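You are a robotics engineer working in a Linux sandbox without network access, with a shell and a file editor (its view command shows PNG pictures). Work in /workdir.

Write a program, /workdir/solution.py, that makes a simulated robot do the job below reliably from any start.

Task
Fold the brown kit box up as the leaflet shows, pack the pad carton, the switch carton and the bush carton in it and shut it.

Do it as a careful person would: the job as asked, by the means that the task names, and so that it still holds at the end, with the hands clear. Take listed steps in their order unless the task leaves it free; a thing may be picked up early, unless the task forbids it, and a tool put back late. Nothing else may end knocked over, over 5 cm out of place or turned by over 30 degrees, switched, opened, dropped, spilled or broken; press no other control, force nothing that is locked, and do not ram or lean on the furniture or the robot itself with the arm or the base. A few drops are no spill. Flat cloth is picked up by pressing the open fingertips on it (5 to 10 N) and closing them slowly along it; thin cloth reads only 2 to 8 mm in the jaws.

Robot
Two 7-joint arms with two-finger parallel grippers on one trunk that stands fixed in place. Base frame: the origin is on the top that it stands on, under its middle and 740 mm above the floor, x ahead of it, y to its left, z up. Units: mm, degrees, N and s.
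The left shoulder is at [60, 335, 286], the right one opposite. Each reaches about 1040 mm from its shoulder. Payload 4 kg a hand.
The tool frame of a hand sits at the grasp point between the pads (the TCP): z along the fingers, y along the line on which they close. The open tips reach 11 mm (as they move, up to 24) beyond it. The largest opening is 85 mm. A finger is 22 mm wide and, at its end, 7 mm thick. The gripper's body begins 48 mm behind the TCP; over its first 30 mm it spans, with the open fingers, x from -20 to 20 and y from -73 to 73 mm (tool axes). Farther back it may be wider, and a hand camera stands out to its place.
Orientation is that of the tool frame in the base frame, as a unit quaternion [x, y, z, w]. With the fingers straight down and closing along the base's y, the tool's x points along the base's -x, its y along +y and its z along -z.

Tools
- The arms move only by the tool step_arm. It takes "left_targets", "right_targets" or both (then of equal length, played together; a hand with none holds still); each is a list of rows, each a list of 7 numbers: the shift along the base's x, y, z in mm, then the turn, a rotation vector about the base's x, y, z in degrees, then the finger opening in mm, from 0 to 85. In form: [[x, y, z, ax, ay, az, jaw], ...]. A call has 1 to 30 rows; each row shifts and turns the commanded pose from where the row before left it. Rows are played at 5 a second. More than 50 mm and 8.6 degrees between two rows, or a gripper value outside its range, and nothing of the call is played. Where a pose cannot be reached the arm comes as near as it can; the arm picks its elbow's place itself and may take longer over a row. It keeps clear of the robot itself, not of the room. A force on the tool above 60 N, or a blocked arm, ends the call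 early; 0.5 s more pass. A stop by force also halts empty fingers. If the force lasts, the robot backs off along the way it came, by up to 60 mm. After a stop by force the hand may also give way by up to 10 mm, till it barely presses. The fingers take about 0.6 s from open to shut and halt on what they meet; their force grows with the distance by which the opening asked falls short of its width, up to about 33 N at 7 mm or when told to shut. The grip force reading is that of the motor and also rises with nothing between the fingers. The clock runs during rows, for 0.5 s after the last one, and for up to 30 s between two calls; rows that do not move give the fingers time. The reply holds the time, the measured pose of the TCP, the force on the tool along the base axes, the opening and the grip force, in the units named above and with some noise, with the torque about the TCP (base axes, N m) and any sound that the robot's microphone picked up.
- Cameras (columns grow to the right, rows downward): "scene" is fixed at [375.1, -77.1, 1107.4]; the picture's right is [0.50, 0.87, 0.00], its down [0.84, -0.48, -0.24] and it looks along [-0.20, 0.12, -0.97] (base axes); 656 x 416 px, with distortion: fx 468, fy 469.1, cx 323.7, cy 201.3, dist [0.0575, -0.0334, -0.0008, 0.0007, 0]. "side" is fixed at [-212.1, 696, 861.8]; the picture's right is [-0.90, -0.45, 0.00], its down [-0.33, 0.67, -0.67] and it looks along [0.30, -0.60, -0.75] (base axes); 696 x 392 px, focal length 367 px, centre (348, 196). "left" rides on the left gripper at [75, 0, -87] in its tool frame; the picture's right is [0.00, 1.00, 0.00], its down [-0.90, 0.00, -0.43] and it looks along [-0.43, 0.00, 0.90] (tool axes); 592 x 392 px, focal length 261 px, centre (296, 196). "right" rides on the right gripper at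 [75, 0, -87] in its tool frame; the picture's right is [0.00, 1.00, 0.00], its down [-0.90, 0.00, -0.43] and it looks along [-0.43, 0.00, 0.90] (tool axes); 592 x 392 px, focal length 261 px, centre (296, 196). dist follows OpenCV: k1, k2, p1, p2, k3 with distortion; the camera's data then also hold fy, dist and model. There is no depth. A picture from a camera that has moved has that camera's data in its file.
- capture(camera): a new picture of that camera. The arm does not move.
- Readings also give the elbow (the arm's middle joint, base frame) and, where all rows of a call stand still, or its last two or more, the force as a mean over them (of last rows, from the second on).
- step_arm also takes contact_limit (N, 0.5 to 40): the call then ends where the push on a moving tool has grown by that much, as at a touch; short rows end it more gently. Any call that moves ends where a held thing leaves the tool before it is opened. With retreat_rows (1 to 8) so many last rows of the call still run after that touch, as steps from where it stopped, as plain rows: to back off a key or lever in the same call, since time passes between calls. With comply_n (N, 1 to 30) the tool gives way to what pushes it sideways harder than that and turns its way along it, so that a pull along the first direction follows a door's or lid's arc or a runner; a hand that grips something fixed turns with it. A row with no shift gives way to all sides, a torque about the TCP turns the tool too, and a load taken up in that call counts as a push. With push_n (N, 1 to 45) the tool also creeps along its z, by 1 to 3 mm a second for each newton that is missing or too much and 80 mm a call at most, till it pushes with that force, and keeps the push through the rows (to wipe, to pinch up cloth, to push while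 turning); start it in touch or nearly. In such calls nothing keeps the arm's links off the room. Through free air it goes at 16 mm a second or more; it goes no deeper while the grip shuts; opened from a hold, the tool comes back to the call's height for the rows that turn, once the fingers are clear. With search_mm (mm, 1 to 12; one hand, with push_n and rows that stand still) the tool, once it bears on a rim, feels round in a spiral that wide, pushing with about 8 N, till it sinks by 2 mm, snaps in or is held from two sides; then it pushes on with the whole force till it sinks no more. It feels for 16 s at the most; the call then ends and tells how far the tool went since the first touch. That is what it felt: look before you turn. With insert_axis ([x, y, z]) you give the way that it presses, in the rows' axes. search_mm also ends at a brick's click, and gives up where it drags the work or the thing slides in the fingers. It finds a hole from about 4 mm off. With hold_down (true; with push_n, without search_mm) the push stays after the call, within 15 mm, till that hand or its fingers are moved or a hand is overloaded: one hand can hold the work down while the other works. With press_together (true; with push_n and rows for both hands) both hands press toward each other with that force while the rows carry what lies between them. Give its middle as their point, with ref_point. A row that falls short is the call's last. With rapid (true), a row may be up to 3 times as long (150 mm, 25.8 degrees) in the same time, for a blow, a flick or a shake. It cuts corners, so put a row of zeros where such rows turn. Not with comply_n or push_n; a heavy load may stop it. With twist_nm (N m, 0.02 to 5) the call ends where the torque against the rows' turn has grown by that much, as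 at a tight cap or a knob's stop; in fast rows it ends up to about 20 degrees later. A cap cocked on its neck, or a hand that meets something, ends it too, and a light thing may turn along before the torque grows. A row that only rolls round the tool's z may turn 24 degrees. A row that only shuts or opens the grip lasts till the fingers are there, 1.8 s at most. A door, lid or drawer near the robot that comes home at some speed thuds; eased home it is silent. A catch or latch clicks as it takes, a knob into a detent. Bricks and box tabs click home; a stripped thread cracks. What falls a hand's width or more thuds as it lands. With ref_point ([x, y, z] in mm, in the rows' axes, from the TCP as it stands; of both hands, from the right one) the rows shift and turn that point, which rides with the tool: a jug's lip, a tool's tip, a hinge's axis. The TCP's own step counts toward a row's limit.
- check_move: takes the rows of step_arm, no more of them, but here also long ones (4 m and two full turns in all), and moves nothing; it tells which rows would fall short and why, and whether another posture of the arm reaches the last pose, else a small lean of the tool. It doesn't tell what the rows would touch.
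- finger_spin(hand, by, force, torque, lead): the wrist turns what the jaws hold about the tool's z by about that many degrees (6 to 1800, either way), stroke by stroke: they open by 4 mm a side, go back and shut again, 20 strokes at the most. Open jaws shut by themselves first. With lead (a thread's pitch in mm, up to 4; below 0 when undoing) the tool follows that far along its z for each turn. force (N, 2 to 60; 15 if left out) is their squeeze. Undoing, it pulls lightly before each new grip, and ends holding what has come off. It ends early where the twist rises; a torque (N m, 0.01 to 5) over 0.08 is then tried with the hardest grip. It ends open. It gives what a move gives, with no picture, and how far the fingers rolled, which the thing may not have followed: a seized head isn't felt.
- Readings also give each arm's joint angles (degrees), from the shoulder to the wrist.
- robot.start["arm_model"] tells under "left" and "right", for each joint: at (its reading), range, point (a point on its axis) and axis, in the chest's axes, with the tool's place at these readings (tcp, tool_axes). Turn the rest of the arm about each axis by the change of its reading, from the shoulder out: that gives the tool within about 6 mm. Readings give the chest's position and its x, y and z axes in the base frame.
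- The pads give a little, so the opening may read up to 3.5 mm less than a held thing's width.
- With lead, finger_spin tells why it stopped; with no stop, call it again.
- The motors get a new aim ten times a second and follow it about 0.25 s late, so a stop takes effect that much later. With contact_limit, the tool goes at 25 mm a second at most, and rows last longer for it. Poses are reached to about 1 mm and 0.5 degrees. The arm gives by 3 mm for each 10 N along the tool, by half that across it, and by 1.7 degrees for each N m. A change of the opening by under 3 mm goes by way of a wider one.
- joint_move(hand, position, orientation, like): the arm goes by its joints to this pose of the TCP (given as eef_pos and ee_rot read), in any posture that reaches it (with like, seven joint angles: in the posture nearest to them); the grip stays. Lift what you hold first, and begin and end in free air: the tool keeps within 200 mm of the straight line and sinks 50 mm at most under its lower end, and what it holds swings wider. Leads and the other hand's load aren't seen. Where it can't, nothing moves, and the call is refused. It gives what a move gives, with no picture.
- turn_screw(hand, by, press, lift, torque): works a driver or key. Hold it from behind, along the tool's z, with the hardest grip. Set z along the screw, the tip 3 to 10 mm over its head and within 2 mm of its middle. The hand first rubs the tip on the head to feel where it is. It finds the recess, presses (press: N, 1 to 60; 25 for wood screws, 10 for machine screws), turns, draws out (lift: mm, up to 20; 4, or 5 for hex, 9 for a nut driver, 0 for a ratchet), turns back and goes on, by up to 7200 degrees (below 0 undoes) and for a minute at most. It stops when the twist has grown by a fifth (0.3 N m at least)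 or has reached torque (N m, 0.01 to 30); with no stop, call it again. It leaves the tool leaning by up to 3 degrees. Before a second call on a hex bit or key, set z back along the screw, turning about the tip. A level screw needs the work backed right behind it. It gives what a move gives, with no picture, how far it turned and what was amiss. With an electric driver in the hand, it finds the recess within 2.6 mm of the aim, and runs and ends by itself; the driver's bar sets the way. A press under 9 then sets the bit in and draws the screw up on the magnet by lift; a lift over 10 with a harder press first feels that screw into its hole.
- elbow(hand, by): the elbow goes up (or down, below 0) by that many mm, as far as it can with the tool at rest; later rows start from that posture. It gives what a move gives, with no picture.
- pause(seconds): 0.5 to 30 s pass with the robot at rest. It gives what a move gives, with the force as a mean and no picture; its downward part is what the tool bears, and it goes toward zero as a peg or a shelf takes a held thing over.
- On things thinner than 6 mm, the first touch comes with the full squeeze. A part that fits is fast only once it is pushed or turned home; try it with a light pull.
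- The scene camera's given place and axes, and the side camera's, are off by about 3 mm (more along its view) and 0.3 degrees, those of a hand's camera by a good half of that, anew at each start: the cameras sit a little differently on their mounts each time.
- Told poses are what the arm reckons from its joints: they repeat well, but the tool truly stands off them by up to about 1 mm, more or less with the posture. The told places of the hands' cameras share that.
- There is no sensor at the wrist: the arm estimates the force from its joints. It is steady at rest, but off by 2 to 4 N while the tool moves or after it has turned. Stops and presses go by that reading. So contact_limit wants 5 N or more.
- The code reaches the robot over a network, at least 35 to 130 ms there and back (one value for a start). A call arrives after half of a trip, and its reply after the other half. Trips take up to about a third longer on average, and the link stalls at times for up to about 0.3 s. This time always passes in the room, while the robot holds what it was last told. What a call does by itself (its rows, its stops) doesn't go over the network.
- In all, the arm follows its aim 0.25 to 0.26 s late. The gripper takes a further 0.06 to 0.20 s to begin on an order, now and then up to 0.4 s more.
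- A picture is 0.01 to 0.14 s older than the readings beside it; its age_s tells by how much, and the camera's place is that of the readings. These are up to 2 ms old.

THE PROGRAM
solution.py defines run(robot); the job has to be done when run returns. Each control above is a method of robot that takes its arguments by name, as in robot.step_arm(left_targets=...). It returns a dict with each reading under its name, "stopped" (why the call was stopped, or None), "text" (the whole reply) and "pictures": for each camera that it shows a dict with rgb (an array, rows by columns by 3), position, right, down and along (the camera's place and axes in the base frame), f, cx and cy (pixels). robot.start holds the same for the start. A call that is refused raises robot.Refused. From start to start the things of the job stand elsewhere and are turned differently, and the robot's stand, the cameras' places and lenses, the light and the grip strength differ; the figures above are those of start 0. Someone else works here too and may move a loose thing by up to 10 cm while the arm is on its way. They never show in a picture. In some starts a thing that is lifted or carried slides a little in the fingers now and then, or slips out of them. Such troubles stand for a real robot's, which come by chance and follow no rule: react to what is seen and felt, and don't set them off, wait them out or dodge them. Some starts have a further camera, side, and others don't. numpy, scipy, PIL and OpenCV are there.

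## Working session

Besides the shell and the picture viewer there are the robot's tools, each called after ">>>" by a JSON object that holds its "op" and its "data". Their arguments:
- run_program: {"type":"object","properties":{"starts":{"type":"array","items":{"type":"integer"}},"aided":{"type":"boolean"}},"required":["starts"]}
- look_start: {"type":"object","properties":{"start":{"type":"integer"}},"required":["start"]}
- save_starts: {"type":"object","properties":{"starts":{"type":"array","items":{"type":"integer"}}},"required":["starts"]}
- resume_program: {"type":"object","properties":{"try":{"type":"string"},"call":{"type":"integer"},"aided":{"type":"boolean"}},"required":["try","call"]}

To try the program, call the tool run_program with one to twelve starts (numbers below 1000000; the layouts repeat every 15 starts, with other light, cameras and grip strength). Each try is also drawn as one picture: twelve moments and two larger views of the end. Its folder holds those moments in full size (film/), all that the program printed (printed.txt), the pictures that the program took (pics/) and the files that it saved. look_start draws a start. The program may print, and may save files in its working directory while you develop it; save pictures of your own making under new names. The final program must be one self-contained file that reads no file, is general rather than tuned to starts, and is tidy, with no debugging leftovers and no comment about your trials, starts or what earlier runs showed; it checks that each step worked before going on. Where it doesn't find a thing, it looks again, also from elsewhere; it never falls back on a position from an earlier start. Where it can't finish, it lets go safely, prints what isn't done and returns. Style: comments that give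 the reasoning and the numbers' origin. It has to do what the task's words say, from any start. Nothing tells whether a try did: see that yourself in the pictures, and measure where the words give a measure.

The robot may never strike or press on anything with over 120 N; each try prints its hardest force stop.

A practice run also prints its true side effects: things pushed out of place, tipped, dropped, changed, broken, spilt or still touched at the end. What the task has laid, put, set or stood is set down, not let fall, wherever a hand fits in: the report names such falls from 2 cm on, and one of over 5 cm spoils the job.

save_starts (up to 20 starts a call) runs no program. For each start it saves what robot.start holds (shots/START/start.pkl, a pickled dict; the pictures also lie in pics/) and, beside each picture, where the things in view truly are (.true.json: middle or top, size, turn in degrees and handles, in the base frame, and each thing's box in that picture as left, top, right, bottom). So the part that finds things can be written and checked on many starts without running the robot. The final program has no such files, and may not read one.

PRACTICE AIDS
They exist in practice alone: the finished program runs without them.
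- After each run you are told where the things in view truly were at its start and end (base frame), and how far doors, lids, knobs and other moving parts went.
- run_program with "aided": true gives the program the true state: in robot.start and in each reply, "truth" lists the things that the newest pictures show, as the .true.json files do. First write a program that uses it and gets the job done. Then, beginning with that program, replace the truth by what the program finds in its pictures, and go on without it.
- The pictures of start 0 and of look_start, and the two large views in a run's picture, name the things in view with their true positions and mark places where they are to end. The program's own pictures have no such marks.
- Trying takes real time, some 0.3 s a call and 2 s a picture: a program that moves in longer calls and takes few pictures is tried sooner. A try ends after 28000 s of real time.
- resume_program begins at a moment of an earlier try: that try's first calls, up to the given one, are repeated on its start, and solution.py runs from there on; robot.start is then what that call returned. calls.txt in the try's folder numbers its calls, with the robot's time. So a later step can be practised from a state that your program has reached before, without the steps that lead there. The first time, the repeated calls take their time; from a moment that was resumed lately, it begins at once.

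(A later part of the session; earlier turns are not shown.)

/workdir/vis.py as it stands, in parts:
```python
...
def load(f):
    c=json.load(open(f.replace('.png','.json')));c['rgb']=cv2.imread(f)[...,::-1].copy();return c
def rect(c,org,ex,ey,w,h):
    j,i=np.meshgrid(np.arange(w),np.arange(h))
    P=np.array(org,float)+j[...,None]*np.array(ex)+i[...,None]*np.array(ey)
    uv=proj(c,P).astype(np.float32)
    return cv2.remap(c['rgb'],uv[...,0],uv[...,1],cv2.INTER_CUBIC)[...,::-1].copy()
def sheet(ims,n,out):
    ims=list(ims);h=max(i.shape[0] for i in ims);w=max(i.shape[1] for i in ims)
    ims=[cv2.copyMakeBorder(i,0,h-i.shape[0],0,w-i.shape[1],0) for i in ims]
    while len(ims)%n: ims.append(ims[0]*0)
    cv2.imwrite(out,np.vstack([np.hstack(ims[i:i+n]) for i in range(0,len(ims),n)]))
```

```bash
cd /workdir && cat src/p1_geometry.py src/p2_arm.py
```

```text
import itertools
import re
from collections import namedtuple

import cv2
import numpy as np
from scipy import ndimage, optimize
from scipy.spatial.transform import Rotation

# ---------------------------------------------------------------- geometry

X, Y, Z = np.eye(3)
HANDS = ("left", "right")
OTHER = {"left": "right", "right": "left"}
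Pose = namedtuple("Pose", "p R jaw")  # a hand: TCP, tool axes as columns, opening


class Trouble(Exception):
    """A step could not be done."""


def _turn(degrees, i, j):
    a = np.radians(degrees)
    m = np.zeros(np.shape(a) + (3, 3))
    m[..., 3 - i - j, 3 - i - j] = 1
    m[..., i, i] = m[..., j, j] = np.cos(a)
    m[..., j, i] = np.sin(a)
    m[..., i, j] = -m[..., j, i]
    return m


def rx(degrees):
    return _turn(degrees, 1, 2)


def ry(degrees):
    return _turn(degrees, 2, 0)


def rz(degrees):
    return _turn(degrees, 0, 1)


def about(axis, degrees):
    return Rotation.from_rotvec(np.asarray(axis, float) * degrees, degrees=True).as_matrix()


def sin(degrees):
    return np.sin(np.radians(degrees))


def cos(degrees):
    return np.cos(np.radians(degrees))


def atan2(y, x):
    return np.degrees(np.arctan2(y, x))


def acos(x):
    return np.degrees(np.arccos(np.clip(x, -1, 1)))


def wrap(degrees):
    return (degrees + 180) % 360 - 180


def norm(v):
    return np.sqrt(np.einsum("...i,...i->...", v, v))


def unit(v):
    v = np.asarray(v, float)
    return v / np.maximum(norm(v), 1e-9)[..., None]


def turn_between(r0, r1):
    return Rotation.from_matrix(r1 @ r0.T).as_rotvec(degrees=True)


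class Place(namedtuple("Place", "x y yaw")):
    """Where a thing lies on the bench."""

    def to_base(self, points):
        return np.asarray(points, float) @ rz(self.yaw).T + [self.x, self.y, 0]

    def from_base(self, points):
        return (np.asarray(points, float) - [self.x, self.y, 0]) @ rz(self.yaw)

    def pose(self, pose):
        return Pose(self.to_base(pose.p), rz(self.yaw) @ pose.R, pose.jaw)


def between(a, b, mm, degrees, jaw=85.0):
    """The poses after a up to b, in steps no longer than those given."""
    turn = turn_between(a.R, b.R)
    n = int(max(norm(b.p - a.p) / mm, norm(turn) / degrees, abs(b.jaw - a.jaw) / jaw)) + 1
    return [Pose(a.p + (b.p - a.p) * t, about(turn, t) @ a.R, a.jaw + (b.jaw - a.jaw) * t)
            for t in np.arange(1, n + 1) / n]


def filled(path, mm=25.0, degrees=8.0):
    return path[:1] + [p for a, b in zip(path, path[1:]) for p in between(a, b, mm, degrees)]


def shifted(pose, by):
    return Pose(pose.p + by, pose.R, pose.jaw)


def reach(jaw):
    """How far the fingertips stand beyond the TCP: they swing on links of 57.5 mm,
    from 11 mm when open to 24 mm when shut."""
    return np.sqrt(57.5 ** 2 - (jaw / 2 - 5.5) ** 2) - 33.0


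def tip_at(point, axes, jaw, y=0.0, x=0.0):
    """The pose that puts the spot (x, y) of the fingertips' plane at a point."""
    return Pose(np.asarray(point, float) - axes @ [x, y, reach(jaw)], axes, float(jaw))


def facing(z, x):
    """Tool axes with the fingers along z and the camera towards x."""
    z = unit(z)
    x = unit(x - z * np.dot(x, z))
    return np.column_stack([x, np.cross(z, x), z])


# ---------------------------------------------------------------- the arms

# From robot.start["arm_model"] turned back to zero. The right arm is the left one's
# mirror image and has the same readings.
SHOULDER = np.array([60.0, 330.0, 285.7])
UPPER = np.array([0.0, 11.75, 420.76])
FORE = np.array([0.0, -12.9, 314.36])
WRIST_TO_TCP = 309.5
LOW = np.array([-175.0, -126, -175, 2, -175, -117, -175])
HIGH = np.array([175.0, 126, 175, 145, 175, 117, 175])
MIRROR = {"left": np.ones(3), "right": np.array([1.0, -1.0, 1.0])}

# Balls (x, y, z, radius; tool frame) that cover the hand, as measured in pictures:
# palm, body, wrist, the block behind, the camera and the wide housing over the camera.
HAND_BALLS = np.array([
    [0, 0, -68, 27], [0, 0, -108, 43], [0, 0, -150, 43], [0, 0, -200, 43], [0, 0, -255, 48],
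    [-42, 0, -93, 25], [80, 0, -98, 24], [58, 26, -150, 28], [58, -26, -150, 28]], float)
ARM_RADII = np.array([52.0, 52, 52, 54, 62, 50, 48, 46, 56])
RADII = np.r_[ARM_RADII, HAND_BALLS[:, 3], [13, 13, 21, 21, 20, 20]]
TIPS = slice(18, 20)

# The robot's fixed parts as rods (end, end, radius), as measured in pictures: the two
# arms' columns, and the camera post's foot, plate, pole and head.
STAND = [((60, 330, 0), (60, 330, 290), 54), ((60, -330, 0), (60, -330, 290), 54),
         ((0, 0, 0), (0, 0, 35), 50), ((-110, 16, 88), (50, 16, 88), 21),
         ((-110, -16, 88), (50, -16, 88), 21), ((-10, 0, 100), (-205, 0, 950), 24),
         ((-190, -60, 1000), (-190, 60, 1000), 70)]


def forward(hand, q):
    """Elbow, wrist, TCP and tool axes at joint angles q (any number of postures)."""
    q, m = np.asarray(q, float), MIRROR[hand]
    a = rz(-q[..., 0]) @ ry(q[..., 1])
    b = a @ rz(q[..., 2]) @ ry(q[..., 3])
    tool = b @ rz(q[..., 4]) @ ry(q[..., 5]) @ rz(q[..., 6] + 180)
    elbow = SHOULDER + a @ UPPER
    wrist = elbow + b @ FORE
    return elbow * m, wrist * m, (wrist + WRIST_TO_TCP * tool[..., 2]) * m, tool * m * m[:, None]


def postures(hand, pose, swivels=np.arange(-60.0, 76.0, 15.0)):
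    """All joint angles within the ranges that give a pose, with the elbow swung out of the
    upright by the given angles, and the wrist and the shoulder bent either way."""
    swivel, wrist_way, shoulder_way = (g.ravel() for g in np.meshgrid(swivels, [1, -1], [1, -1]))
    m = MIRROR[hand]
    tool = pose.R * m * m[:, None]
    wrist = pose.p * m - WRIST_TO_TCP * tool[:, 2] - SHOULDER
    if not 225 < norm(wrist) < 730:
        return np.zeros((0, 7))
    aim = np.tile(wrist, (len(swivel), 1))
    for _ in range(3):  # the links' small sideways offsets are taken up by iterating
        line, d = unit(aim), np.clip(norm(aim), 110, 735)[:, None]
        side = unit(np.cross(Z, line))
        out = cos(swivel)[:, None] * np.cross(line, side) + sin(swivel)[:, None] * side
        along = (UPPER[2] ** 2 - FORE[2] ** 2 + d * d) / (2 * d)
        elbow = along * line + np.sqrt(UPPER[2] ** 2 - along ** 2) * out
        q1 = -atan2(shoulder_way * elbow[:, 1], shoulder_way * elbow[:, 0])
        q2 = shoulder_way * acos(elbow[:, 2] / UPPER[2])
        a = rz(-q1) @ ry(q2)
        fore = np.einsum("nji,nj->ni", a, line * d - elbow)
        q3, q4 = atan2(fore[:, 1], fore[:, 0]), acos(fore[:, 2] / FORE[2])
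        b = a @ rz(q3) @ ry(q4)
        aim = wrist - UPPER[1] * a[..., 1] - FORE[1] * b[..., 1]
    c = np.swapaxes(b, 1, 2) @ tool * [-1, -1, 1]
    q = np.column_stack([q1, q2, q3, q4, atan2(wrist_way * c[:, 1, 2], wrist_way * c[:, 0, 2]),
                         wrist_way * acos(c[:, 2, 2]),
                         atan2(wrist_way * c[:, 2, 1], -wrist_way * c[:, 2, 0])])
    return q[(joint_room(q) > 0) & (norm(forward(hand, q)[2] - pose.p) < 3)]


def joint_room(q):
    """Degrees left to the nearest end of a joint's range. The folded elbow's count double
    (that limit is one of distance alone), and a nearly straight elbow counts as an end."""
    room = np.minimum(q - LOW, HIGH - q)
    room[..., 3] = np.minimum(q[..., 3] - 12, 2 * (HIGH[3] - q[..., 3]))
    return room.min(-1)


def follow(hand, q, path):
    """The joint angles (pose, posture, joint) that step_arm takes along a path from each of
    the postures q: it moves the joints as little as it can. Also each posture's worst miss."""
    m, q = MIRROR[hand], np.array(q, float)
    trace, miss = [], np.zeros(len(q))
    for pose in path:
        tool = pose.R * m * m[:, None]
        aim = pose.p * m - WRIST_TO_TCP * tool[:, 2]
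        for _ in range(3):
            frames = [rz(-q[:, 0])]
            for k, turn in enumerate((ry, rz, ry, rz, ry, rz), 1):
                frames.append(frames[-1] @ turn(q[:, k]))
            axes = np.stack([f[..., 1 if k % 2 else 2] for k, f in enumerate(frames)], 1)
            axes[:, 0] *= -1
            fore = frames[3] @ FORE
            arm = frames[1] @ UPPER + fore
            levers = np.stack([arm, arm, fore, fore, 0 * arm, 0 * arm, 0 * arm], 1)
            jacobian = np.concatenate([np.cross(axes, levers) / 300, axes], 2)
            d = tool @ np.swapaxes(frames[6] * [-1, -1, 1], 1, 2)
            twist = np.stack([d[:, 2, 1] - d[:, 1, 2], d[:, 0, 2] - d[:, 2, 0],
                              d[:, 1, 0] - d[:, 0, 1]], 1) / 2
            error = np.concatenate([(aim - SHOULDER - arm) / 300, twist], 1)
            square = np.swapaxes(jacobian, 1, 2) @ jacobian + 1e-3 * np.eye(6)
            q = q + np.degrees((jacobian @ np.linalg.solve(square, error[..., None]))[..., 0])
        miss = np.maximum(miss, 300 * norm(error))
        trace.append(q)
    return np.array(trace), miss


def hand_balls(p, axes, jaw):
    """The middles of the balls that cover a hand; the last six are tips and knuckles."""
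    jaw = np.asarray(jaw, float)
    fingers = [np.stack([0 * jaw, way * y, z], -1)
               for y, z in ((jaw / 2 + 4, reach(jaw) - 14), (jaw / 2 + 16, reach(jaw) - 48),
                            (46 + jaw / 6, -62 - jaw / 5)) for way in (1, -1)]
    fixed = np.broadcast_to(HAND_BALLS[:, :3], jaw.shape + (len(HAND_BALLS), 3))
    local = np.concatenate([fixed, np.stack(fingers, -2)], -2)
    return local @ np.swapaxes(axes, -1, -2) + p[..., None, :]


def arm_balls(hand, q, jaw):
    """The middles of the balls (RADII) that cover an arm and its hand."""
    elbow, wrist, p, axes = forward(hand, q)
    shoulder = SHOULDER * MIRROR[hand]
    links = [shoulder + (elbow - shoulder) * t for t in (0.2, 0.4, 0.6, 0.8, 1.0)]
    links += [elbow + (wrist - elbow) * t for t in (0.25, 0.5, 0.75, 1.0)]
    return np.concatenate([np.stack(links, -2), hand_balls(p, axes, jaw)], -2)


def to_rod(points, a, b):
    d = np.subtract(b, a, dtype=float)
    w = points - a
    t = np.clip((w * d).sum(-1) / (d * d).sum(-1), 0, 1)
    return norm(w - t[..., None] * d)


def to_balls(points, middles, radii):
    """Each point's distance from the nearest of some balls."""
    square = (points ** 2).sum(-1)[..., None] - 2 * points @ middles.T + (middles ** 2).sum(-1)
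    return (np.sqrt(np.maximum(square, 0)) - radii).min(-1)


class Room:
    """What the arms keep clear of: the bench, the robot's stand, and convex blocks (the
    leaflet, the wall), each given by its faces as rows of outward normal and offset."""

    def __init__(self):
        self.blocks = {}

    def gaps(self, points):
        gap = np.min([to_rod(points, a, b) - r for a, b, r in STAND], 0)
        for faces in self.blocks.values():
            gap = np.minimum(gap, (points @ faces[:, :3].T - faces[:, 3]).max(-1))
        return gap

    def clearance(self, hand, q, jaw, others=(), floor=None):
        """The least gap between an arm and the room, itself and other sets of balls. Without
        a floor to stay over, the fingers may touch the bench and the hand come close to it."""
        balls = arm_balls(hand, q, jaw)
        gap = self.gaps(balls)
        gap[..., :2] = 500  # the upper arm grows out of its column
        upper = to_rod(balls[..., 9:, :], SHOULDER * MIRROR[hand], balls[..., 4:5, :]) - 50
        gap[..., 9:] = np.minimum(gap[..., 9:], upper)
        if floor is None:
            height = balls[..., 2] + 20
            height[..., TIPS] = 500
        else:
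            height = balls[..., 2] - floor
        gap = np.minimum(gap, height)
        for middles, radii in others:
            gap = np.minimum(gap, to_balls(balls, middles, radii))
        return (gap - RADII).min(-1)

    def best_posture(self, hand, path, others=(), near=None):
        """The posture from which a path is best played and its merit: below 0 it can't be
        played, 1 is ample room both in the joints and round the arm."""
        start = postures(hand, path[0])
        if not len(start):
            return None, -9.0
        path = filled(path)
        p, axes, jaw = (np.array(column) for column in zip(*path))
        span = norm(p - WRIST_TO_TCP * axes[..., 2] - SHOULDER * MIRROR[hand])
        if span.min() < 230 or span.max() > 730:
            return None, -8.0
        if (self.gaps(hand_balls(p, axes, jaw)) - RADII[9:]).min() < 0:
            return None, -7.0
        if near is not None and norm(forward(hand, near)[2] - path[0].p) < 3 \
                and norm(turn_between(forward(hand, near)[3], path[0].R)) < 2:
            start = np.vstack([near, start])
        trace, miss = follow(hand, start, path)
        jump = np.abs(np.diff(trace, axis=0, prepend=trace[:1])).max((0, 2))
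        merit = np.min([(joint_room(trace).min(0) - 3) / 17, (2 - miss), (40 - jump) / 20], 0)
        keep = merit > -0.5
        if not keep.any():
            return None, float(max(merit.max(), -6.0))
        trace, merit = trace[:, keep], merit[keep]
        gap = self.clearance(hand, trace, jaw[:, None], others).min(0)
        merit = np.minimum(np.minimum(merit, (gap - 6) / 34), 1.0)
        liking = merit + 0.0002 * forward(hand, trace[0])[0][:, 2]  # a high elbow
        if near is not None:
            liking -= 0.001 * np.abs(trace[0] - near).max(1)
        best = liking.argmax()
        return trace[0, best], float(merit[best])

    def way(self, hand, q0, q1, jaw, others, floor):
        """Postures that lead from q0 to q1 by straight lines in the joints: two random trees
        are grown till they meet, and the result is cut short. None if there is no way."""
        ends = np.array([q0, q1])
        end_gaps = self.clearance(hand, ends, jaw, others, floor)

        def free(a, b):
            line = np.linspace(a, b, int(np.abs(b - a).max() / 2.5) + 2)
            # 35 mm are asked for, less close to an end that has less itself.
            near_end = end_gaps - 2 + 0.6 * np.abs(line[:, None] - ends).max(-1)
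            wanted = np.minimum(35, near_end.min(1))
            return (self.clearance(hand, line, jaw, others, floor) >= wanted).all()

        def branch(tree, k):
            return [] if k is None else branch(tree, tree[k][1]) + [tree[k][0]]

        def nearest(tree, q):
            return int(norm((np.array([node for node, _ in tree]) - q) * weight).argmin())

        if free(q0, q1):
            return [q0, q1]
        weight = np.array([1, 1.5, 1, 1.2, 0.6, 0.8, 0.3])
        chance = np.random.default_rng(0)
        trees = [[(q0, None)], [(q1, None)]]
        for n in range(3000):
            grown, other = trees[n % 2], trees[1 - n % 2]
            aim = q0 + (q1 - q0) * chance.random(7) + chance.normal(0, 15 + n / 60, 7)
            aim[[1, 3]] *= chance.uniform(0.3, 1.0, 2)  # the free space is overhead
            aim = np.clip(aim, LOW + 8, HIGH - 8)
            k = nearest(grown, aim)
            step = aim - grown[k][0]
            new = grown[k][0] + step * min(1, chance.uniform(15, 70) / np.abs(step).max())
            if not free(grown[k][0], new):
                continue
            grown.append((new, k))
            k = nearest(other, new)
            if free(new, other[k][0]):
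                found = branch(grown, len(grown) - 1) + branch(other, k)[::-1]
                found = found[::-1] if n % 2 else found
                short, k = [q0], 0
                while k < len(found) - 1:
                    k = next(j for j in range(len(found) - 1, k, -1)
                             if j == k + 1 or free(found[k], found[j]))
                    short.append(found[k])
                return short
        return None


class Arms:
    """Moves the robot, and keeps track of the poses that it has been told."""

    def __init__(self, robot, room):
        self.robot, self.room = robot, room
        self.reply = robot.pause(seconds=0.5)
        self.told = {hand: self.measured(hand) for hand in HANDS}

    def measured(self, hand):
        return Pose(np.array(self.reply[hand + "_eef_pos"]),
                    Rotation.from_quat(self.reply[hand + "_ee_rot"]).as_matrix(),
                    float(np.clip(self.reply[hand + "_width"], 0, 85)))

    def joints(self, hand):
        return np.array(self.reply[hand + "_joint angles"])

    def force(self, hand):
        return np.array(self.reply[hand + "_wrist_force"])

    def balls(self, hand):
        return arm_balls(hand, self.joints(hand), self.told[hand].jaw), RADII

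    def wait(self, seconds):
        self.reply = self.robot.pause(seconds=seconds)

    def resync(self, hand):
        self.told[hand] = self.measured(hand)._replace(jaw=self.told[hand].jaw)

    def play(self, hand, path, mm=10.0, degrees=5.0, jaw=12.0, rest=0, **options):
        """Take a hand through some poses, by at most so much a row. True if it got to the
        end, False if it was stopped or a pose was out of its reach."""
        poses = [p for a, b in zip([self.told[hand]] + path, path)
                 for p in between(a, b, mm, degrees, jaw)] + [path[-1]] * rest
        while poses:
            poses = between(self.told[hand], poses[0], 45, 8) + poses[1:]
            batch, poses = poses[:30], poses[30:]
            rows = [[*(b.p - a.p).tolist(), *turn_between(a.R, b.R).tolist(),
                     float(np.clip(b.jaw, 0, 85))] for a, b in zip([self.told[hand]] + batch, batch)]
            self.reply = self.robot.step_arm(**{hand + "_targets": rows}, **options)
            self.told[hand], text = batch[-1], self.reply["text"]
            if self.reply["stopped"] or "out of reach" in text:
                row = re.search(r"stopped in row (\d+)", text)
                done = min(int(row.group(1)), len(batch)) if row else len(batch)
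                self.told[hand] = batch[done - 1]
                self.resync(hand)
                if "left the tool" not in text:
                    return False
                poses = batch[done - 1:] + poses  # card that was only pressed on is reported too
        return True

    def travel(self, hand, pose, q, things, floor=25.0):
        """Go through free air to a pose in the posture q, clear of some sets of balls."""
        others = [self.balls(OTHER[hand])] + list(things)
        jaw = self.told[hand].jaw
        way = self.room.way(hand, self.joints(hand), q, jaw, others, floor)
        if way is None:
            raise Trouble("the %s arm finds no free way" % hand)
        for a, b in zip(way, way[1:]):
            # joint_move picks its own way; over short hops that is the straight one.
            hops = np.linspace(a, b, int(np.abs((b - a) * [1, 1, 1, 1, 1, 1, 0.4]).max() / 45) + 2)
            for hop in hops[1:] if np.abs(b - a).max() > 1 else []:
                self.hop(hand, hop)
        if norm(self.told[hand].p - pose.p) > 0.5 or abs(jaw - pose.jaw) > 0.5:
            self.play(hand, [pose], jaw=30)

    def hop(self, hand, q):
        _, _, p, axes = forward(hand, q)
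        try:
            self.reply = self.robot.joint_move(
                hand=hand, position=p.tolist(), like=q.tolist(),
                orientation=Rotation.from_matrix(axes).as_quat().tolist())
        except self.robot.Refused as why:
            raise Trouble("the %s arm can't move there: %s" % (hand, why))
        self.told[hand] = Pose(p, axes, self.told[hand].jaw)
        if self.reply["stopped"]:
            self.resync(hand)
            raise Trouble("the %s arm was stopped on its way" % hand)
```

```bash
cd /workdir && cat src/x_dev.py prim.py sim.py t0.py; cat vis.py lay.py
```

```text
LOG=open('log.txt','w')
def log(*a): print(*a,file=LOG); LOG.flush()
SHORT={'right side':'sideR','left side':'sideL','right front ear':'fearR','left front ear':'fearL','right back ear':'bearR','left back ear':'bearL','front wall':'front','wall top':'top','inner wall':'inner','back wall':'back','lid':'lid','lid flap':'flap','left lid wing':'wingL','right lid wing':'wingR'}
class Dev(Arms):
    def __init__(s,robot):
        super().__init__(robot,Room()); s.th={}; s.last={}; s.truth(robot.start)
        if 'brown kit box' not in s.th: s.look('scene','left','right')
        s.setbox()
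    def truth(s,r):
        t=r.get('truth') or []
        if isinstance(t,dict): t=t['things']
        for x in t: s.th[SHORT.get(x['name'][14:],x['name'])]=x
    def setbox(s):
        b=s.th['brown kit box']; s.box=Place(*b['centre'][:2],b['yaw'])
    def look(s,*cams):
        for c in cams: s.truth(s.robot.capture(camera=c))
        a={k:v['now'] for k,v in s.th.items() if 'now' in v}; b=s.th['brown kit box']
        log('    ->',' '.join(f'{k}={v:.0f}' for k,v in a.items() if abs(v-s.last.get(k,0))>1),'box',*[int(x) for x in b['centre']],b['yaw'],b['tilt']); s.last.update({k:v for k,v in a.items() if abs(v-s.last.get(k,0))>1})
    def show(s,h,tag=''):
        r=s.reply; B=rz(s.box.yaw)
        extra=[l for l in r['text'].split('\n') if not l.startswith(('left_','right_','chest','time_s','left joints','right joints','stops so'))]
        log(tag,'t%.0f'%r['time_s'],h[0],'err',np.round(B.T@(s.measured(h).p-s.told[h].p),1).tolist(),'F',np.round(B.T@s.force(h)).astype(int).tolist(),'w',r[h+'_width'],'/%.0f'%s.told[h].jaw,*extra)
    def prep(s,h,paths,things=()):
        """paths: alternatives in box frame; goes to the start of the best, returns its index"""
        res=[s.room.best_posture(h,[s.box.pose(p) for p in P],[s.balls(OTHER[h])],s.joints(h)) for P in paths]
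        k=int(np.argmax([m-.01*i for i,(q,m) in enumerate(res)])); log('prep',h,k,[round(m,2) for q,m in res],None if res[k][0] is None else res[k][0].round().tolist())
        if res[k][1]<-.15: raise Trouble('infeasible')
        s.travel(h,s.box.pose(paths[k][0]),res[k][0],things); return k
    def go(s,h,P,tag=None,look=None,**kw):
        ok=s.play(h,[s.box.pose(p) for p in P],**kw)
        if tag is not None or not ok: s.show(h,tag)
        if look: s.look(*look.split())
def run(robot):
    try: exp(Dev(robot))
    except Trouble as e: log('TROUBLE',e)
def lever(o,out,flip,lean,anchor,sweep,press):
    """o: point on crease (top of card), out: unit towards the flap. anchor: distance inside of the anchor pad's face; sweep=(x,z) of the other pad's tip edge"""
    out=np.array(out,float); d=np.array([sweep[0]+anchor+7,sweep[1]]); tilt=atan2(d[1],d[0]); jaw=min(norm(d)-7,85)
    y=cos(tilt)*out+sin(tilt)*Z; z=sin(tilt)*out-cos(tilt)*Z; y=y*flip
    R=np.column_stack([np.cross(y,z),y,z])@ry(lean)
    return tip_at(np.array(o)-out*(anchor+7)-press*Z,R,jaw,-flip*(jaw/2+7),-11*np.sign(lean))
"""My own rough model of blank + two floating grippers, box frame, mm."""
import numpy as np, mujoco, cv2
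from scipy.spatial.transform import Rotation as Rot, Slerp
from scipy.spatial import ConvexHull
def rectp(u,v0,v1,u1=None): u1=u if u1 is None else u1; return [(-u,v0),(u,v0),(u1,v1),(-u1,v1)]
PAN={'floor':(None,(0,0),None,[rectp(95,-78,85),rectp(35,-78,-83),rectp(95,-82.7,-85),[(71.5,-78),(95,-78),(95,-83),(71.5,-83)],[(-71.5,-78),(-95,-78),(-95,-83),(-71.5,-83)]],0),
 'front':('floor',(0,-86.5),(-1,0),[rectp(97.5,-86.5,-139.6)],193),
 'top':('front',(0,-139.6),(-1,0),[rectp(93.5,-139.6,-146.4)],187),
 'inner':('top',(0,-146.4),(-1,0),[rectp(93.5,-146.4,-197.3,91.5)],187),
 'back':('floor',(0,86.7),(1,0),[rectp(97,86.7,139.8)],193),
 'lid':('back',(0,139.8),(1,0),[rectp(92.2,139.8,302.7)],184),
 'flap':('lid',(0,302.7),(1,0),[rectp(86,302.7,346.7,76)],172)}
for s,n in((1,'R'),(-1,'L')):
    f=lambda P:[(s*a,b) for a,b in P]
    PAN['side'+n]=('floor',(s*96.5,0),(0,-s),[f([(96.5,-84.5),(149.7,-84.5),(149.7,84.5),(96.5,84.5)])],169)
    for t,m in((-1,'f'),(1,'b')):
        PAN[m+'ear'+n]=('side'+n,(s*123,t*83.2),(t,0),[f([(100,t*83.2),(148.3,t*83.2),(148.3,t*125),(138,t*142.5),(100,t*142.5)])],48)
    PAN['wing'+n]=('lid',(s*92.2,220),(0,-s),[f([(92.2,146),(100,147),(110,154),(120,165),(136,194),(136,277),(92.2,295)])],149)
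def V(*a): return ' '.join('%.6g'%(x/1000) for x in a)
def link(y0,z0,y1,z1,t,w):
    a=np.arctan2(-(y1-y0),z1-z0); return f'<geom class="g" type="box" pos="{V(0,(y0+y1)/2,(z0+z1)/2)}" euler="{a} 0 0" size="{V(w/2,t/2,np.hypot(y1-y0,z1-z0)/2+t/3)}"/>'
class Sim:
    def __init__(s,mu_t=.35,mu_c=.4,mu_p=.8,m=1.05,hands='ab',spring=.05,rigid=False):
        s.mc=m; assets=[]
        def body(n):
            par,piv,ax,polys,L=PAN[n]; o=np.array(piv)-(PAN[par][1] if par else (0,0))
            x=f'<body name="{n}" pos="{V(*o,0 if par else 1.5)}">'+(f'<joint name="{n}" axis="{ax[0]} {ax[1]} 0" damping="{L*2e-5}" armature="2e-5" stiffness="1"/>' if par else '<freejoint/>')
            for i,P in enumerate(polys):
                assets.append(f'<mesh name="{n}{i}" vertex="{V(*[c for p in P for z in(-1.5,1.5) for c in(p[0]-piv[0],p[1]-piv[1],z)])}"/>')
                x+=f'<geom type="mesh" mesh="{n}{i}" density="180" friction="{mu_c}" rgba=".8 .6 .35 1"/>'
            return x+''.join(body(c) for c in PAN if PAN[c][0]==n)+'</body>'
        B=body('floor'); H=eq=ten=act=''
        for k,h in enumerate(hands):
            H+=f'<body name="{h}" gravcomp="1" childclass="h{k}">'+''.join(f'<joint name="{h}{i}" type="slide" axis="{a}" stiffness="{kk}" damping="{kk*.08}" armature="1"/>' for i,(a,kk) in enumerate((('1 0 0',2500),('0 1 0',2500),('0 0 1',2400))))
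            H+=f'<joint name="{h}3" type="ball" pos="0 0 0" stiffness="25" damping="2" armature=".02"/><body pos="{V(0,0,-138.4)}" gravcomp="1">'
            H+=f'<geom type="cylinder" size=".038 .12" pos="0 0 -.072"/><geom type="box" size=".02 .038 .012" pos="0 0 .058"/><geom type="box" size=".015 .017 .012" pos="0 0 .078"/><geom type="box" size=".013 .016 .019" pos="-.042 0 .045"/><geom type="box" size=".015 .015 .016" pos=".08 0 .04"/><geom type="box" size=".023 .045 .015" pos=".057 0 -.012"/>'
            for f,e in(('r',0),('l',np.pi)):
                n=h+f; lim='solimplimit="0.95 0.99 0.001" solreflimit="0.005 1" axis="1 0 0"'
                H+=(f'<body euler="0 0 {e}"><body pos="0 0.0306011 0.054904"><joint name="{n}d" range="0 .8" armature=".005" damping=".1" {lim}/>{link(0,0,31.5,-4.1,11,14)}<body name="{n}c" pos="0 .0315 -.0041"><joint name="{n}c" range="{-.0001 if rigid else -1.57} 0" armature=".001" {lim}/>{link(5,0,6.1,47.6,12,27)}</body></body>'
                f'<body pos="0 .0132 .0609"><joint range="-.297 .85" armature=".001" stiffness="{spring}" springref="2.62" damping=".00125" axis="1 0 0"/>{link(0,0,37,44,11,39)}<body name="{n}f" pos="0 .055 .0375"><joint range="-.873 .873" armature=".001" pos="0 -.018 .0065" {lim}/>{link(0,0,-18,6.5,11,27)}{link(-15,8,-15,42,6,16)}'
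                f'<geom name="{n}pad" type="box" size=".011 .0035 .01875" pos="0 -.022 .03227" friction="{mu_p}" priority="2" rgba=".5 .5 .55 1"/><site name="{n}s" pos="0 -.0255 .03227"/></body></body></body>').replace('class="g" ','')
                eq+=f'<connect anchor="0 0 0" body1="{n}f" body2="{n}c" solimp=".95 .99 .001" solref=".004 1"/>'
            H+='</body></body>'
            eq+=f'<joint joint1="{h}rd" joint2="{h}ld" solimp=".95 .99 .001" solref=".004 1"/>'
            ten+=f'<fixed name="{h}"><joint joint="{h}rd" coef=".5"/><joint joint="{h}ld" coef=".5"/></fixed>'
            act+=f'<position name="{h}" tendon="{h}" kp="57" kv="4" forcerange="-3.7 3.7"/>'
        xml=f'''<mujoco><compiler angle="radian"/><option timestep="0.001" integrator="implicitfast" cone="elliptic" impratio="10"><flag multiccd="enable"/></option>
<default><geom solref=".003 1" solimp=".98 .999 .0005" contype="1" conaffinity="7"/><default class="h0"><geom contype="2" conaffinity="5" mass=".015" friction=".5" rgba=".25 .25 .3 1"/></default><default class="h1"><geom contype="4" conaffinity="3" mass=".015" friction=".5" rgba=".25 .35 .25 1"/></default></default>
<asset>{''.join(assets)}</asset><worldbody><geom name="table" type="plane" size="1 1 .1" friction="{mu_t}" priority="1"/>{B}{H}</worldbody><equality>{eq}</equality><tendon>{ten}</tendon><actuator>{act}</actuator></mujoco>'''
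        s.m=mujoco.MjModel.from_xml_string(xml); s.d=mujoco.MjData(s.m); s.hands=hands
        s.names=[n for n in PAN if n!='floor']; s.jid=np.array([s.m.joint(n).id for n in s.names]); s.qa=s.m.jnt_qposadr[s.jid]
        s.L=np.array([PAN[n][4] for n in s.names])/1000; s.mx=np.zeros(len(s.L)); s.rest=s.mx.copy(); s.cmd={}; s.latched=False; s.frames=[]; s.fmax=0
        for k,h in enumerate(hands): s.put(h,(np.array([400.*(2*k-1),0,400]),np.diag([-1.,1,-1]),85))
    def setcmd(s,h,P):
        p,R,j=P; a=s.m.joint(h+'0').qposadr[0]; s.m.qpos_spring[a:a+3]=np.array(p)/1000; s.m.qpos_spring[a+3:a+7]=Rot.from_matrix(R).as_quat()[[3,0,1,2]]
        s.d.actuator(h).ctrl=np.arcsin(37/57.5)-np.arcsin((37-(85.4-j)/2)/57.5)+(.07 if j<.5 else 0); return a
    def put(s,h,P):
        a=s.setcmd(h,P); s.d.qpos[a:a+7]=s.m.qpos_spring[a:a+7]; s.cmd[h]=P; mujoco.mj_forward(s.m,s.d)
    def preset(s,**kw):
        for n,v in kw.items():
            mx,now=v if isinstance(v,tuple) else (v,None)
            for i,k in enumerate(s.names):
                if k==n or k[:-1]==n: s.mx[i]=mx; s.rest[i]=mx-4.4-.375*mx; s.d.qpos[s.qa[i]]=np.radians(s.rest[i] if now is None else now)
        mujoco.mj_forward(s.m,s.d)
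    def tick(s):
        th=np.degrees(s.d.qpos[s.qa]); s.mx=np.maximum(s.mx,np.abs(th)); sp=5+.435*s.mx
        e=np.clip(th-s.rest,-sp,sp); e-=np.sign(e)*np.maximum(np.abs(e)-.86*sp,0)*.01/1.; s.rest=th-e
        k=s.mc*s.L/np.radians(sp); r=s.rest.copy(); a=dict(zip(s.names,th))
        if not s.latched and a['front']>80:
            b=s.d.body('inner'); f=s.d.body('floor'); p=f.xmat.reshape(3,3).T@(b.xpos+b.xmat.reshape(3,3)@[0,-.052,0]-f.xpos)*1000
            s.latched=p[1]<-77.5 and p[2]<5
        if s.latched:
            for n in('front','top','inner'): i=s.names.index(n); r[i]=90; k[i]=3
        s.m.jnt_stiffness[s.jid]=k; s.m.qpos_spring[s.qa]=np.radians(r); mujoco.mj_step(s.m,s.d,10)
        s.fmax=max(s.fmax,*[np.linalg.norm(s.force(h)) for h in s.hands])
    def force(s,h): a=s.m.joint(h+'0').dofadr[0]; return s.d.qfrc_constraint[a:a+3].copy()
    def go(s,v=50,w=30,wait=.2,**paths):
        for k in range(len(next(iter(paths.values())))):
            seg={h:(s.cmd[h],P[k],Rot.from_matrix(P[k][1]@s.cmd[h][1].T).as_rotvec()) for h,P in paths.items()}
            T=max(max(np.linalg.norm(b[0]-a[0])/v,np.degrees(np.linalg.norm(r))/w,abs(b[2]-a[2])/80) for a,b,r in seg.values()); n=int(T*100)+1
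            for i in range(1,n+1):
                t=i/n
                for h,(a,b,r) in seg.items(): s.setcmd(h,(a[0]+(b[0]-a[0])*t,Rot.from_rotvec(r*t).as_matrix()@a[1],a[2]+(b[2]-a[2])*t))
                s.tick()
            for h,P in paths.items(): s.cmd[h]=P[k]
        s.wait(wait)
    def wait(s,t):
        for i in range(int(t*100)): s.tick()
    def ang(s): return dict(zip(s.names,np.degrees(s.d.qpos[s.qa])))
    def pose(s): b=s.d.body('floor'); return b.xpos*1000,b.xmat.reshape(3,3).copy()
    def recentre(s): s.d.qpos[:2]=0; s.d.qpos[3:7]=[1,0,0,0]; mujoco.mj_forward(s.m,s.d)
    def contacts(s):
        out={}; f=np.zeros(6)
        for i,c in enumerate(s.d.contact):
            mujoco.mj_contactForce(s.m,s.d,i,f); k='-'.join(s.m.geom(g).name or s.m.body(s.m.geom_bodyid[g]).name or 'link' for g in c.geom); out[k]=out.get(k,0)+f[0]
        return ' '.join(f'{k}:{v:.0f}' for k,v in out.items() if v>.8)
    def say(s,tag='',view=None):
        p,R=s.pose(); e=Rot.from_matrix(R).as_euler('xyz',degrees=True)
        print(tag,' '.join(f'{k}={v:.0f}' for k,v in s.ang().items() if abs(v)>2.5 and abs(v-getattr(s,'last',{}).get(k,0))>1),'| box',np.r_[p,e].round().astype(int).tolist(),'|',*[f"{h} w{np.linalg.norm(s.d.site(h+'rs').xpos-s.d.site(h+'ls').xpos)*1000:.0f} curl{-np.degrees(min(s.d.joint(h+'rc').qpos[0],s.d.joint(h+'lc').qpos[0])):.0f}" for h in s.hands if s.cmd[h][0][2]<300],f'Fmax{s.fmax:.0f}',s.contacts(),'LATCH'*int(s.latched)); s.fmax=0; s.last=s.ang()
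        if view: s.frames.append(s.draw(*view,tag=tag))
    def draw(s,az,el,c=(0,0,30),k=1.3,tag='',size=(400,300)):
        az,el=np.radians([az,el]); t=np.array([np.cos(az)*np.cos(el),np.sin(az)*np.cos(el),np.sin(el)]); r=np.array([-np.sin(az),np.cos(az),0]); M=np.array([r,-np.cross(t,r),t])
        W,Hh=size; im=np.full((Hh,W,3),235,np.uint8); zb=np.full((Hh,W),-1e9); idb=np.zeros((Hh,W),int); X,Y=np.meshgrid(np.arange(W),np.arange(Hh))
        for g in range(1,s.m.ngeom):
            sz=s.m.geom_size[g]; ty=s.m.geom_type[g]
            if ty==7: i=s.m.geom_dataid[g]; v=s.m.mesh_vert[s.m.mesh_vertadr[i]:][:s.m.mesh_vertnum[i]]
            elif ty==6: v=np.array([[a,b,cc] for a in(-1,1) for b in(-1,1) for cc in(-1,1)])*sz
            else: v=np.array([[sz[0]*np.cos(a),sz[0]*np.sin(a),z*sz[1]] for a in np.arange(8)*np.pi/4 for z in(-1,1)])
            v=((v@s.d.geom_xmat[g].reshape(3,3).T+s.d.geom_xpos[g])*1000-c)@M.T*k+[W/2,Hh/2,0]; hl=ConvexHull(v)
            for f,e in zip(hl.simplices,hl.equations):
                if e[2]<.02: continue
                mk=np.zeros((Hh,W),np.uint8); cv2.fillConvexPoly(mk,np.round(v[f,:2]*16).astype(np.int32),1,8,4); ii=np.nonzero(mk)
                z=np.clip(-(e[0]*X[ii]+e[1]*Y[ii]+e[3])/e[2],v[f,2].min(),v[f,2].max()); ok=z>zb[ii]; ii=(ii[0][ok],ii[1][ok]); zb[ii]=z[ok]; idb[ii]=s.m.geom_bodyid[g] if ty==7 else 100+g
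                im[ii]=s.m.geom_rgba[g][2::-1]*255*(.75+.4*(e[:3]@[.4,-.6,.6]))
        im[1:][idb[1:]!=idb[:-1]]=0; im[:,1:][idb[:,1:]!=idb[:,:-1]]=0; cv2.putText(im,tag,(3,14),0,.45,(200,0,0)); return im
    def sheet(s,n=4):
        from vis import sheet; sheet(s.frames,n,'/workdir/tmp/s.png')
def unit(v): v=np.array(v,float); return v/np.linalg.norm(v)
def frame(z,x): z=unit(z); x=np.array(x,float); x=unit(x-z*(x@z)); return np.c_[x,np.cross(z,x),z]
def reach(jaw): return 11+np.sqrt(57.5**2-(37-(85-jaw)/2)**2)-44
def tip(p,R,jaw,y=0,x=0): return (np.array(p,float)-R@[x,y,reach(jaw)],R,jaw)
from sim import Sim
exec(open('src/p1_geometry.py').read());exec(open('prim.py').read())
for kw in({},{'rigid':True}):
    s=Sim(hands='a',**kw)
    L=lambda a,x,z,p:lever([96.5,0,3],X,1,0,a,(x,z),p)
    s.put('a',L(25,60,-2.5,-20)); V=(-90,5,(90,0,50),2)
    s.go(a=[L(25,60,-2.5,4)]); s.say('press')
    for x,z in((51,-2.2),(49,5),(46,14),(40,22),(30,24),(20,24),(10,22)):
        s.go(a=[L(25,x,z,4)],v=20,w=15); s.say(str((x,z)),V)
s.sheet(4)
import numpy as np,cv2,json
def proj(c,P):
    d=np.asarray(P,float)-np.array(c['position']);z=d@np.array(c['along'])
    x=d@np.array(c['right'])/z;y=d@np.array(c['down'])/z
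    if c.get('dist') is not None:
        k1,k2,p1,p2,k3=c['dist'];r2=np.minimum(x*x+y*y,1.5);k=1+k1*r2+k2*r2**2+k3*r2**3
        x,y=x*k+2*p1*x*y+p2*(r2+2*x*x),y*k+p1*(r2+2*y*y)+2*p2*x*y
    o=np.stack([c['f']*x+c['cx'],c.get('fy',c['f'])*y+c['cy']],-1)
    o[z<=0]=-1e4
    return o
def load(f):
    c=json.load(open(f.replace('.png','.json')));c['rgb']=cv2.imread(f)[...,::-1].copy();return c
def rect(c,org,ex,ey,w,h):
    j,i=np.meshgrid(np.arange(w),np.arange(h))
    P=np.array(org,float)+j[...,None]*np.array(ex)+i[...,None]*np.array(ey)
    uv=proj(c,P).astype(np.float32)
    return cv2.remap(c['rgb'],uv[...,0],uv[...,1],cv2.INTER_CUBIC)[...,::-1].copy()
def sheet(ims,n,out):
    ims=list(ims);h=max(i.shape[0] for i in ims);w=max(i.shape[1] for i in ims)
    ims=[cv2.copyMakeBorder(i,0,h-i.shape[0],0,w-i.shape[1],0) for i in ims]
    while len(ims)%n: ims.append(ims[0]*0)
    cv2.imwrite(out,np.vstack([np.hstack(ims[i:i+n]) for i in range(0,len(ims),n)]))
import json,glob,os,sys,pickle,numpy as np
def truth(i):
    th={}
    for f in glob.glob(f'/workdir/shots/{i}/pics/*.true.json'):
        for t in json.load(open(f))['things']: th[t['name']]=t
    return th
if __name__=='__main__':
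  for i in map(int,sys.argv[1:]):
    if not os.path.exists(f'/workdir/shots/{i}'): continue
    th=truth(i); s=pickle.load(open(f'/workdir/shots/{i}/start.pkl','rb'))
    b=th['brown kit box']; a=np.radians(b['yaw']); c=np.array(b['centre'][:2])
    M=np.array([[np.cos(a),np.sin(a)],[-np.sin(a),np.cos(a)]])
    f=lambda p:np.round(M@(np.array(p[:2])-c)).astype(int).tolist()
    print(i,i%15,'c',c,b['yaw'],b['size'][:2],'|',[f(th[k+' carton']['centre']) if k+' carton' in th else None for k in('pad','switch','bush')], (f(th['leaflet']['centre']),round(th['leaflet']['yaw']-np.degrees(a))%360) if 'leaflet' in th else '','side' in s['pictures'])
```

View /workdir/start0/pics/000_scene.png

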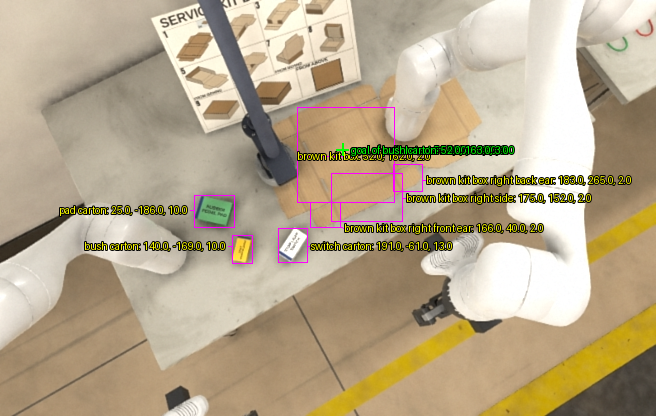

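View /workdir/start0/pics/000_side.png

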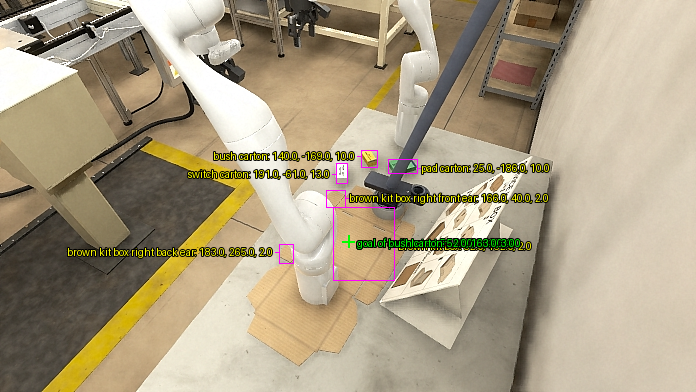

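```bash
cd /workdir && python3 lay.py 0 1 2 3 19 5 6 7 8 9 10 11 12 13 14; cat shots/1/pics/*scene*.true.json | head -c 2500; ls runs runs/* | head -50
```

```text
0 0 c [ 52. 162.] -4.0 [193.0, 173.0] | [[-3, -349], [154, -213], [111, -324]]  True
1 1 c [284. 333.] 122.0 [193.0, 173.0] | [[138, -234], [46, -357], [238, -193]] ([-289, -54], 90) True
2 2 c [ 145. -140.] 2.0 [193.0, 173.0] | [[-125, -420], [25, -279], [19, -412]]  True
3 3 c [223. 270.] 136.0 [193.0, 173.0] | [[33, -303], [186, -171], [126, -299]] ([-255, 41], 90) True
19 4 c [264. 379.] 112.0 [193.0, 173.0] | [[37, -242], [123, -332], [190, -253]] ([-318, -108], 100) True
5 5 c [260. 400.] 152.0 [193.0, 173.0] | [[-248, -136], [-153, -207], [-44, -359]] ([-268, 203], 77) True
6 6 c [269. 377.] 132.0 [193.0, 173.0] | [[-117, -324], [107, -239], [-21, -271]] ([-309, 129], 81) True
7 7 c [300. 343.] 154.0 [193.0, 173.0] | [[-136, -258], [82, -283], [-14, -270]] ([-275, 100], 80) True
8 8 c [190. 145.] -24.0 [193.0, 173.0] | [[133, -367], [104, -249], [189, -204]]  True
9 9 c [203. 127.] -9.0 [193.0, 173.0] | [[-151, -263], [-24, -348], [105, -255]]  True
10 10 c [ 55. 159.] 3.0 [193.0, 173.0] | [[10, -271], [83, -342], [149, -209]]  True
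11 11 c [314. 388.] 108.0 [193.0, 173.0] | [[89, -331], [308, -186], [196, -186]] ([-331, -90], 119) True
12 12 c [102. 167.] -5.0 [193.0, 173.0] | [[-27, -283], [67, -374], [140, -257]]  True
13 13 c [206. 135.] -12.0 [193.0, 173.0] | [[-53, -357], [19, -239], [83, -321]]  True
14 14 c [259. 337.] 135.0 [193.0, 173.0] | [[-57, -381], [166, -230], [71, -267]] ([-312, 103], 73) True
{"time_s": 0.0, "things": [{"name": "brown kit box", "centre": [284.0, 333.0, 2.0], "size": [193.0, 173.0, 3.0], "yaw": 122.0, "tilt": 0, "foot_top_z": [0.0, 3.0], "box": [283, 113, 365, 194]}, {"name": "pad carton", "centre": [409.0, 574.0, 10.0], "size": [78.0, 56.0, 19.0], "yaw": 24.0, "tilt": 0, "foot_top_z": [0.0, 19.0], "box": [247, 213, 280, 241]}, {"name": "brown kit box inside", "top": [283.0, 332.0, 3.0], "size": [166.0, 136.0], "yaw": 122.0}, {"name": "switch carton", "centre": [563.0, 561.0, 13.0], "size": [70.0, 36.0, 26.0], "yaw": 6.0, "tilt": 0, "foot_top_z": [0.0, 26.0], "box": [199, 205, 224, 221]}, {"name": "bush carton", "centre": [322.0, 637.0, 10.0], "size": [58.0, 32.0, 20.0], "yaw": -12.0, "tilt": 0, "foot_top_z": [0.0, 20.0], "box": [278, 245, 303, 265]}, {"name": "leaflet", "centre": [483.0, 116.0, 133.0], "size": [420.0, 193.0, 265.0], "yaw": -148.0, "tilt": 0, "foot_top_z": [0.0, 265.0], "box": [159, -9, 347, 127]}, {"name": "brown kit box inner wall", "centre": [431.0, 424.0, 2.0], "handles": [[447.0, 433.0, 2.0]], "moves": "turns", "axis": [0.53, -0.85, 0.0], "pivot": [409.0, 410.0, 2.0], "now": -0.0, "shut_open": [90.0, 0.0], "box": [248, 142, 288, 206]}, {"name": "brown kit box wall top", "centre": [406.0, 408.0, 2.0], "moves": "turns", "axis": [0.53, -0.85, 0.0], "pivot": [403.0, 406.0, 2.0], "now": -0.0, "shut_open": [90.0, 0.0], "box": [264, 141, 290, 200]}, {"name":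 "brown kit box right front ear", "centre": [315.0, 497.0, 2.0], "handles": [[337.0, 505.0, 2.0]], "moves": "turns", "axis": [0.53, -0.85, 0.0], "pivot": [290.0, 482.0, 2.0], "now": -0.0, "shut_open": [90.0, 0.0], "box": [290, 194, 315, 215]}, {"name": "brown kit box front wall", "centre": [381.0, 393.0, 2.0], "moves": "turns", "axis": [0.53, -0.85, 0.0], "pivot": [358.0, 378.0, 2.0], "now": -0.0, "shut_open": [90.0, 0.0], "box": [266, 134, 308, 201]}, {"name": "brown kit box left back ear", "centre": [254.0, 169.0, 2.0], "handles": [[229.0, 166.0, 2.0]], "moves": "turns", "axis": [-0.53, 0.85, 0.0], "pivot": [279.0, 184.0, 2.0], "now": 0.0, "shut_open": [90.0, 0.0], "box": [331, 94, 356, 112]}, {"name": "brown kit box left side", "centre": [349.0, 228.0, 2.0], "moves": "turns", "axis": [-0.85, -0.53, 0.0], "pivot": [335.0, 251.0, 2.0], "now": 0.0, "shut_open": [90.0, 0.0], "box": [277, 98, 337, 134]}, {"name": "brown kit box left lid wing", "centre": [153.0, 119.0, 2.0], "handles": [[151.0, 98.0, 2.0]], "moves": "turns", "axis": [-0.85, -0.53, 0.0], "pivot": [runs:
002_start7
003_start0
004_start9
005_start2
006_start2
007_start2
008_start2
009_start2

runs/002_start7:
calls.txt
film
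film.png
pics
printed.txt
solution.py

runs/003_start0:
calls.txt
film
film.png
log.txt
pics
printed.txt
solution.py

runs/004_start9:
calls.txt
film
film.png
log.txt
pics
printed.txt
solution.py

runs/005_start2:
calls.txt
film
film.png
log.txt
pics
printed.txt
solution.py

runs/006_start2:
calls.txt
film
film.png
log.txt
```

```bash
cd /workdir && cat > maps.py <<'E'
from vis import *
import glob,sys
ims=[]
for i in map(int,sys.argv[1:]):
    c=load(glob.glob(f'shots/{i}/pics/*scene.png')[0])
    im=rect(c,(1100,1000,0),(0,-4,0),(-4,0,0),440,380)
    for x in range(-400,1100,200):
        for y in range(-600,1000,200): cv2.circle(im,((1000-y)//4,(1100-x)//4),2 if x or y else 4,(0,0,255),-1)
    for y in(330,-330): cv2.circle(im,((1000-y)//4,(1100-60)//4),12,(255,0,0),1)
    cv2.putText(im,str(i),(5,20),0,.7,(0,0,255),2); ims.append(im)
sheet(ims,4,'tmp/a.jpg')
E
python3 maps.py 1 3 19 5 6 7 11 14 0 2 8 9
```

```text
(no output)
```

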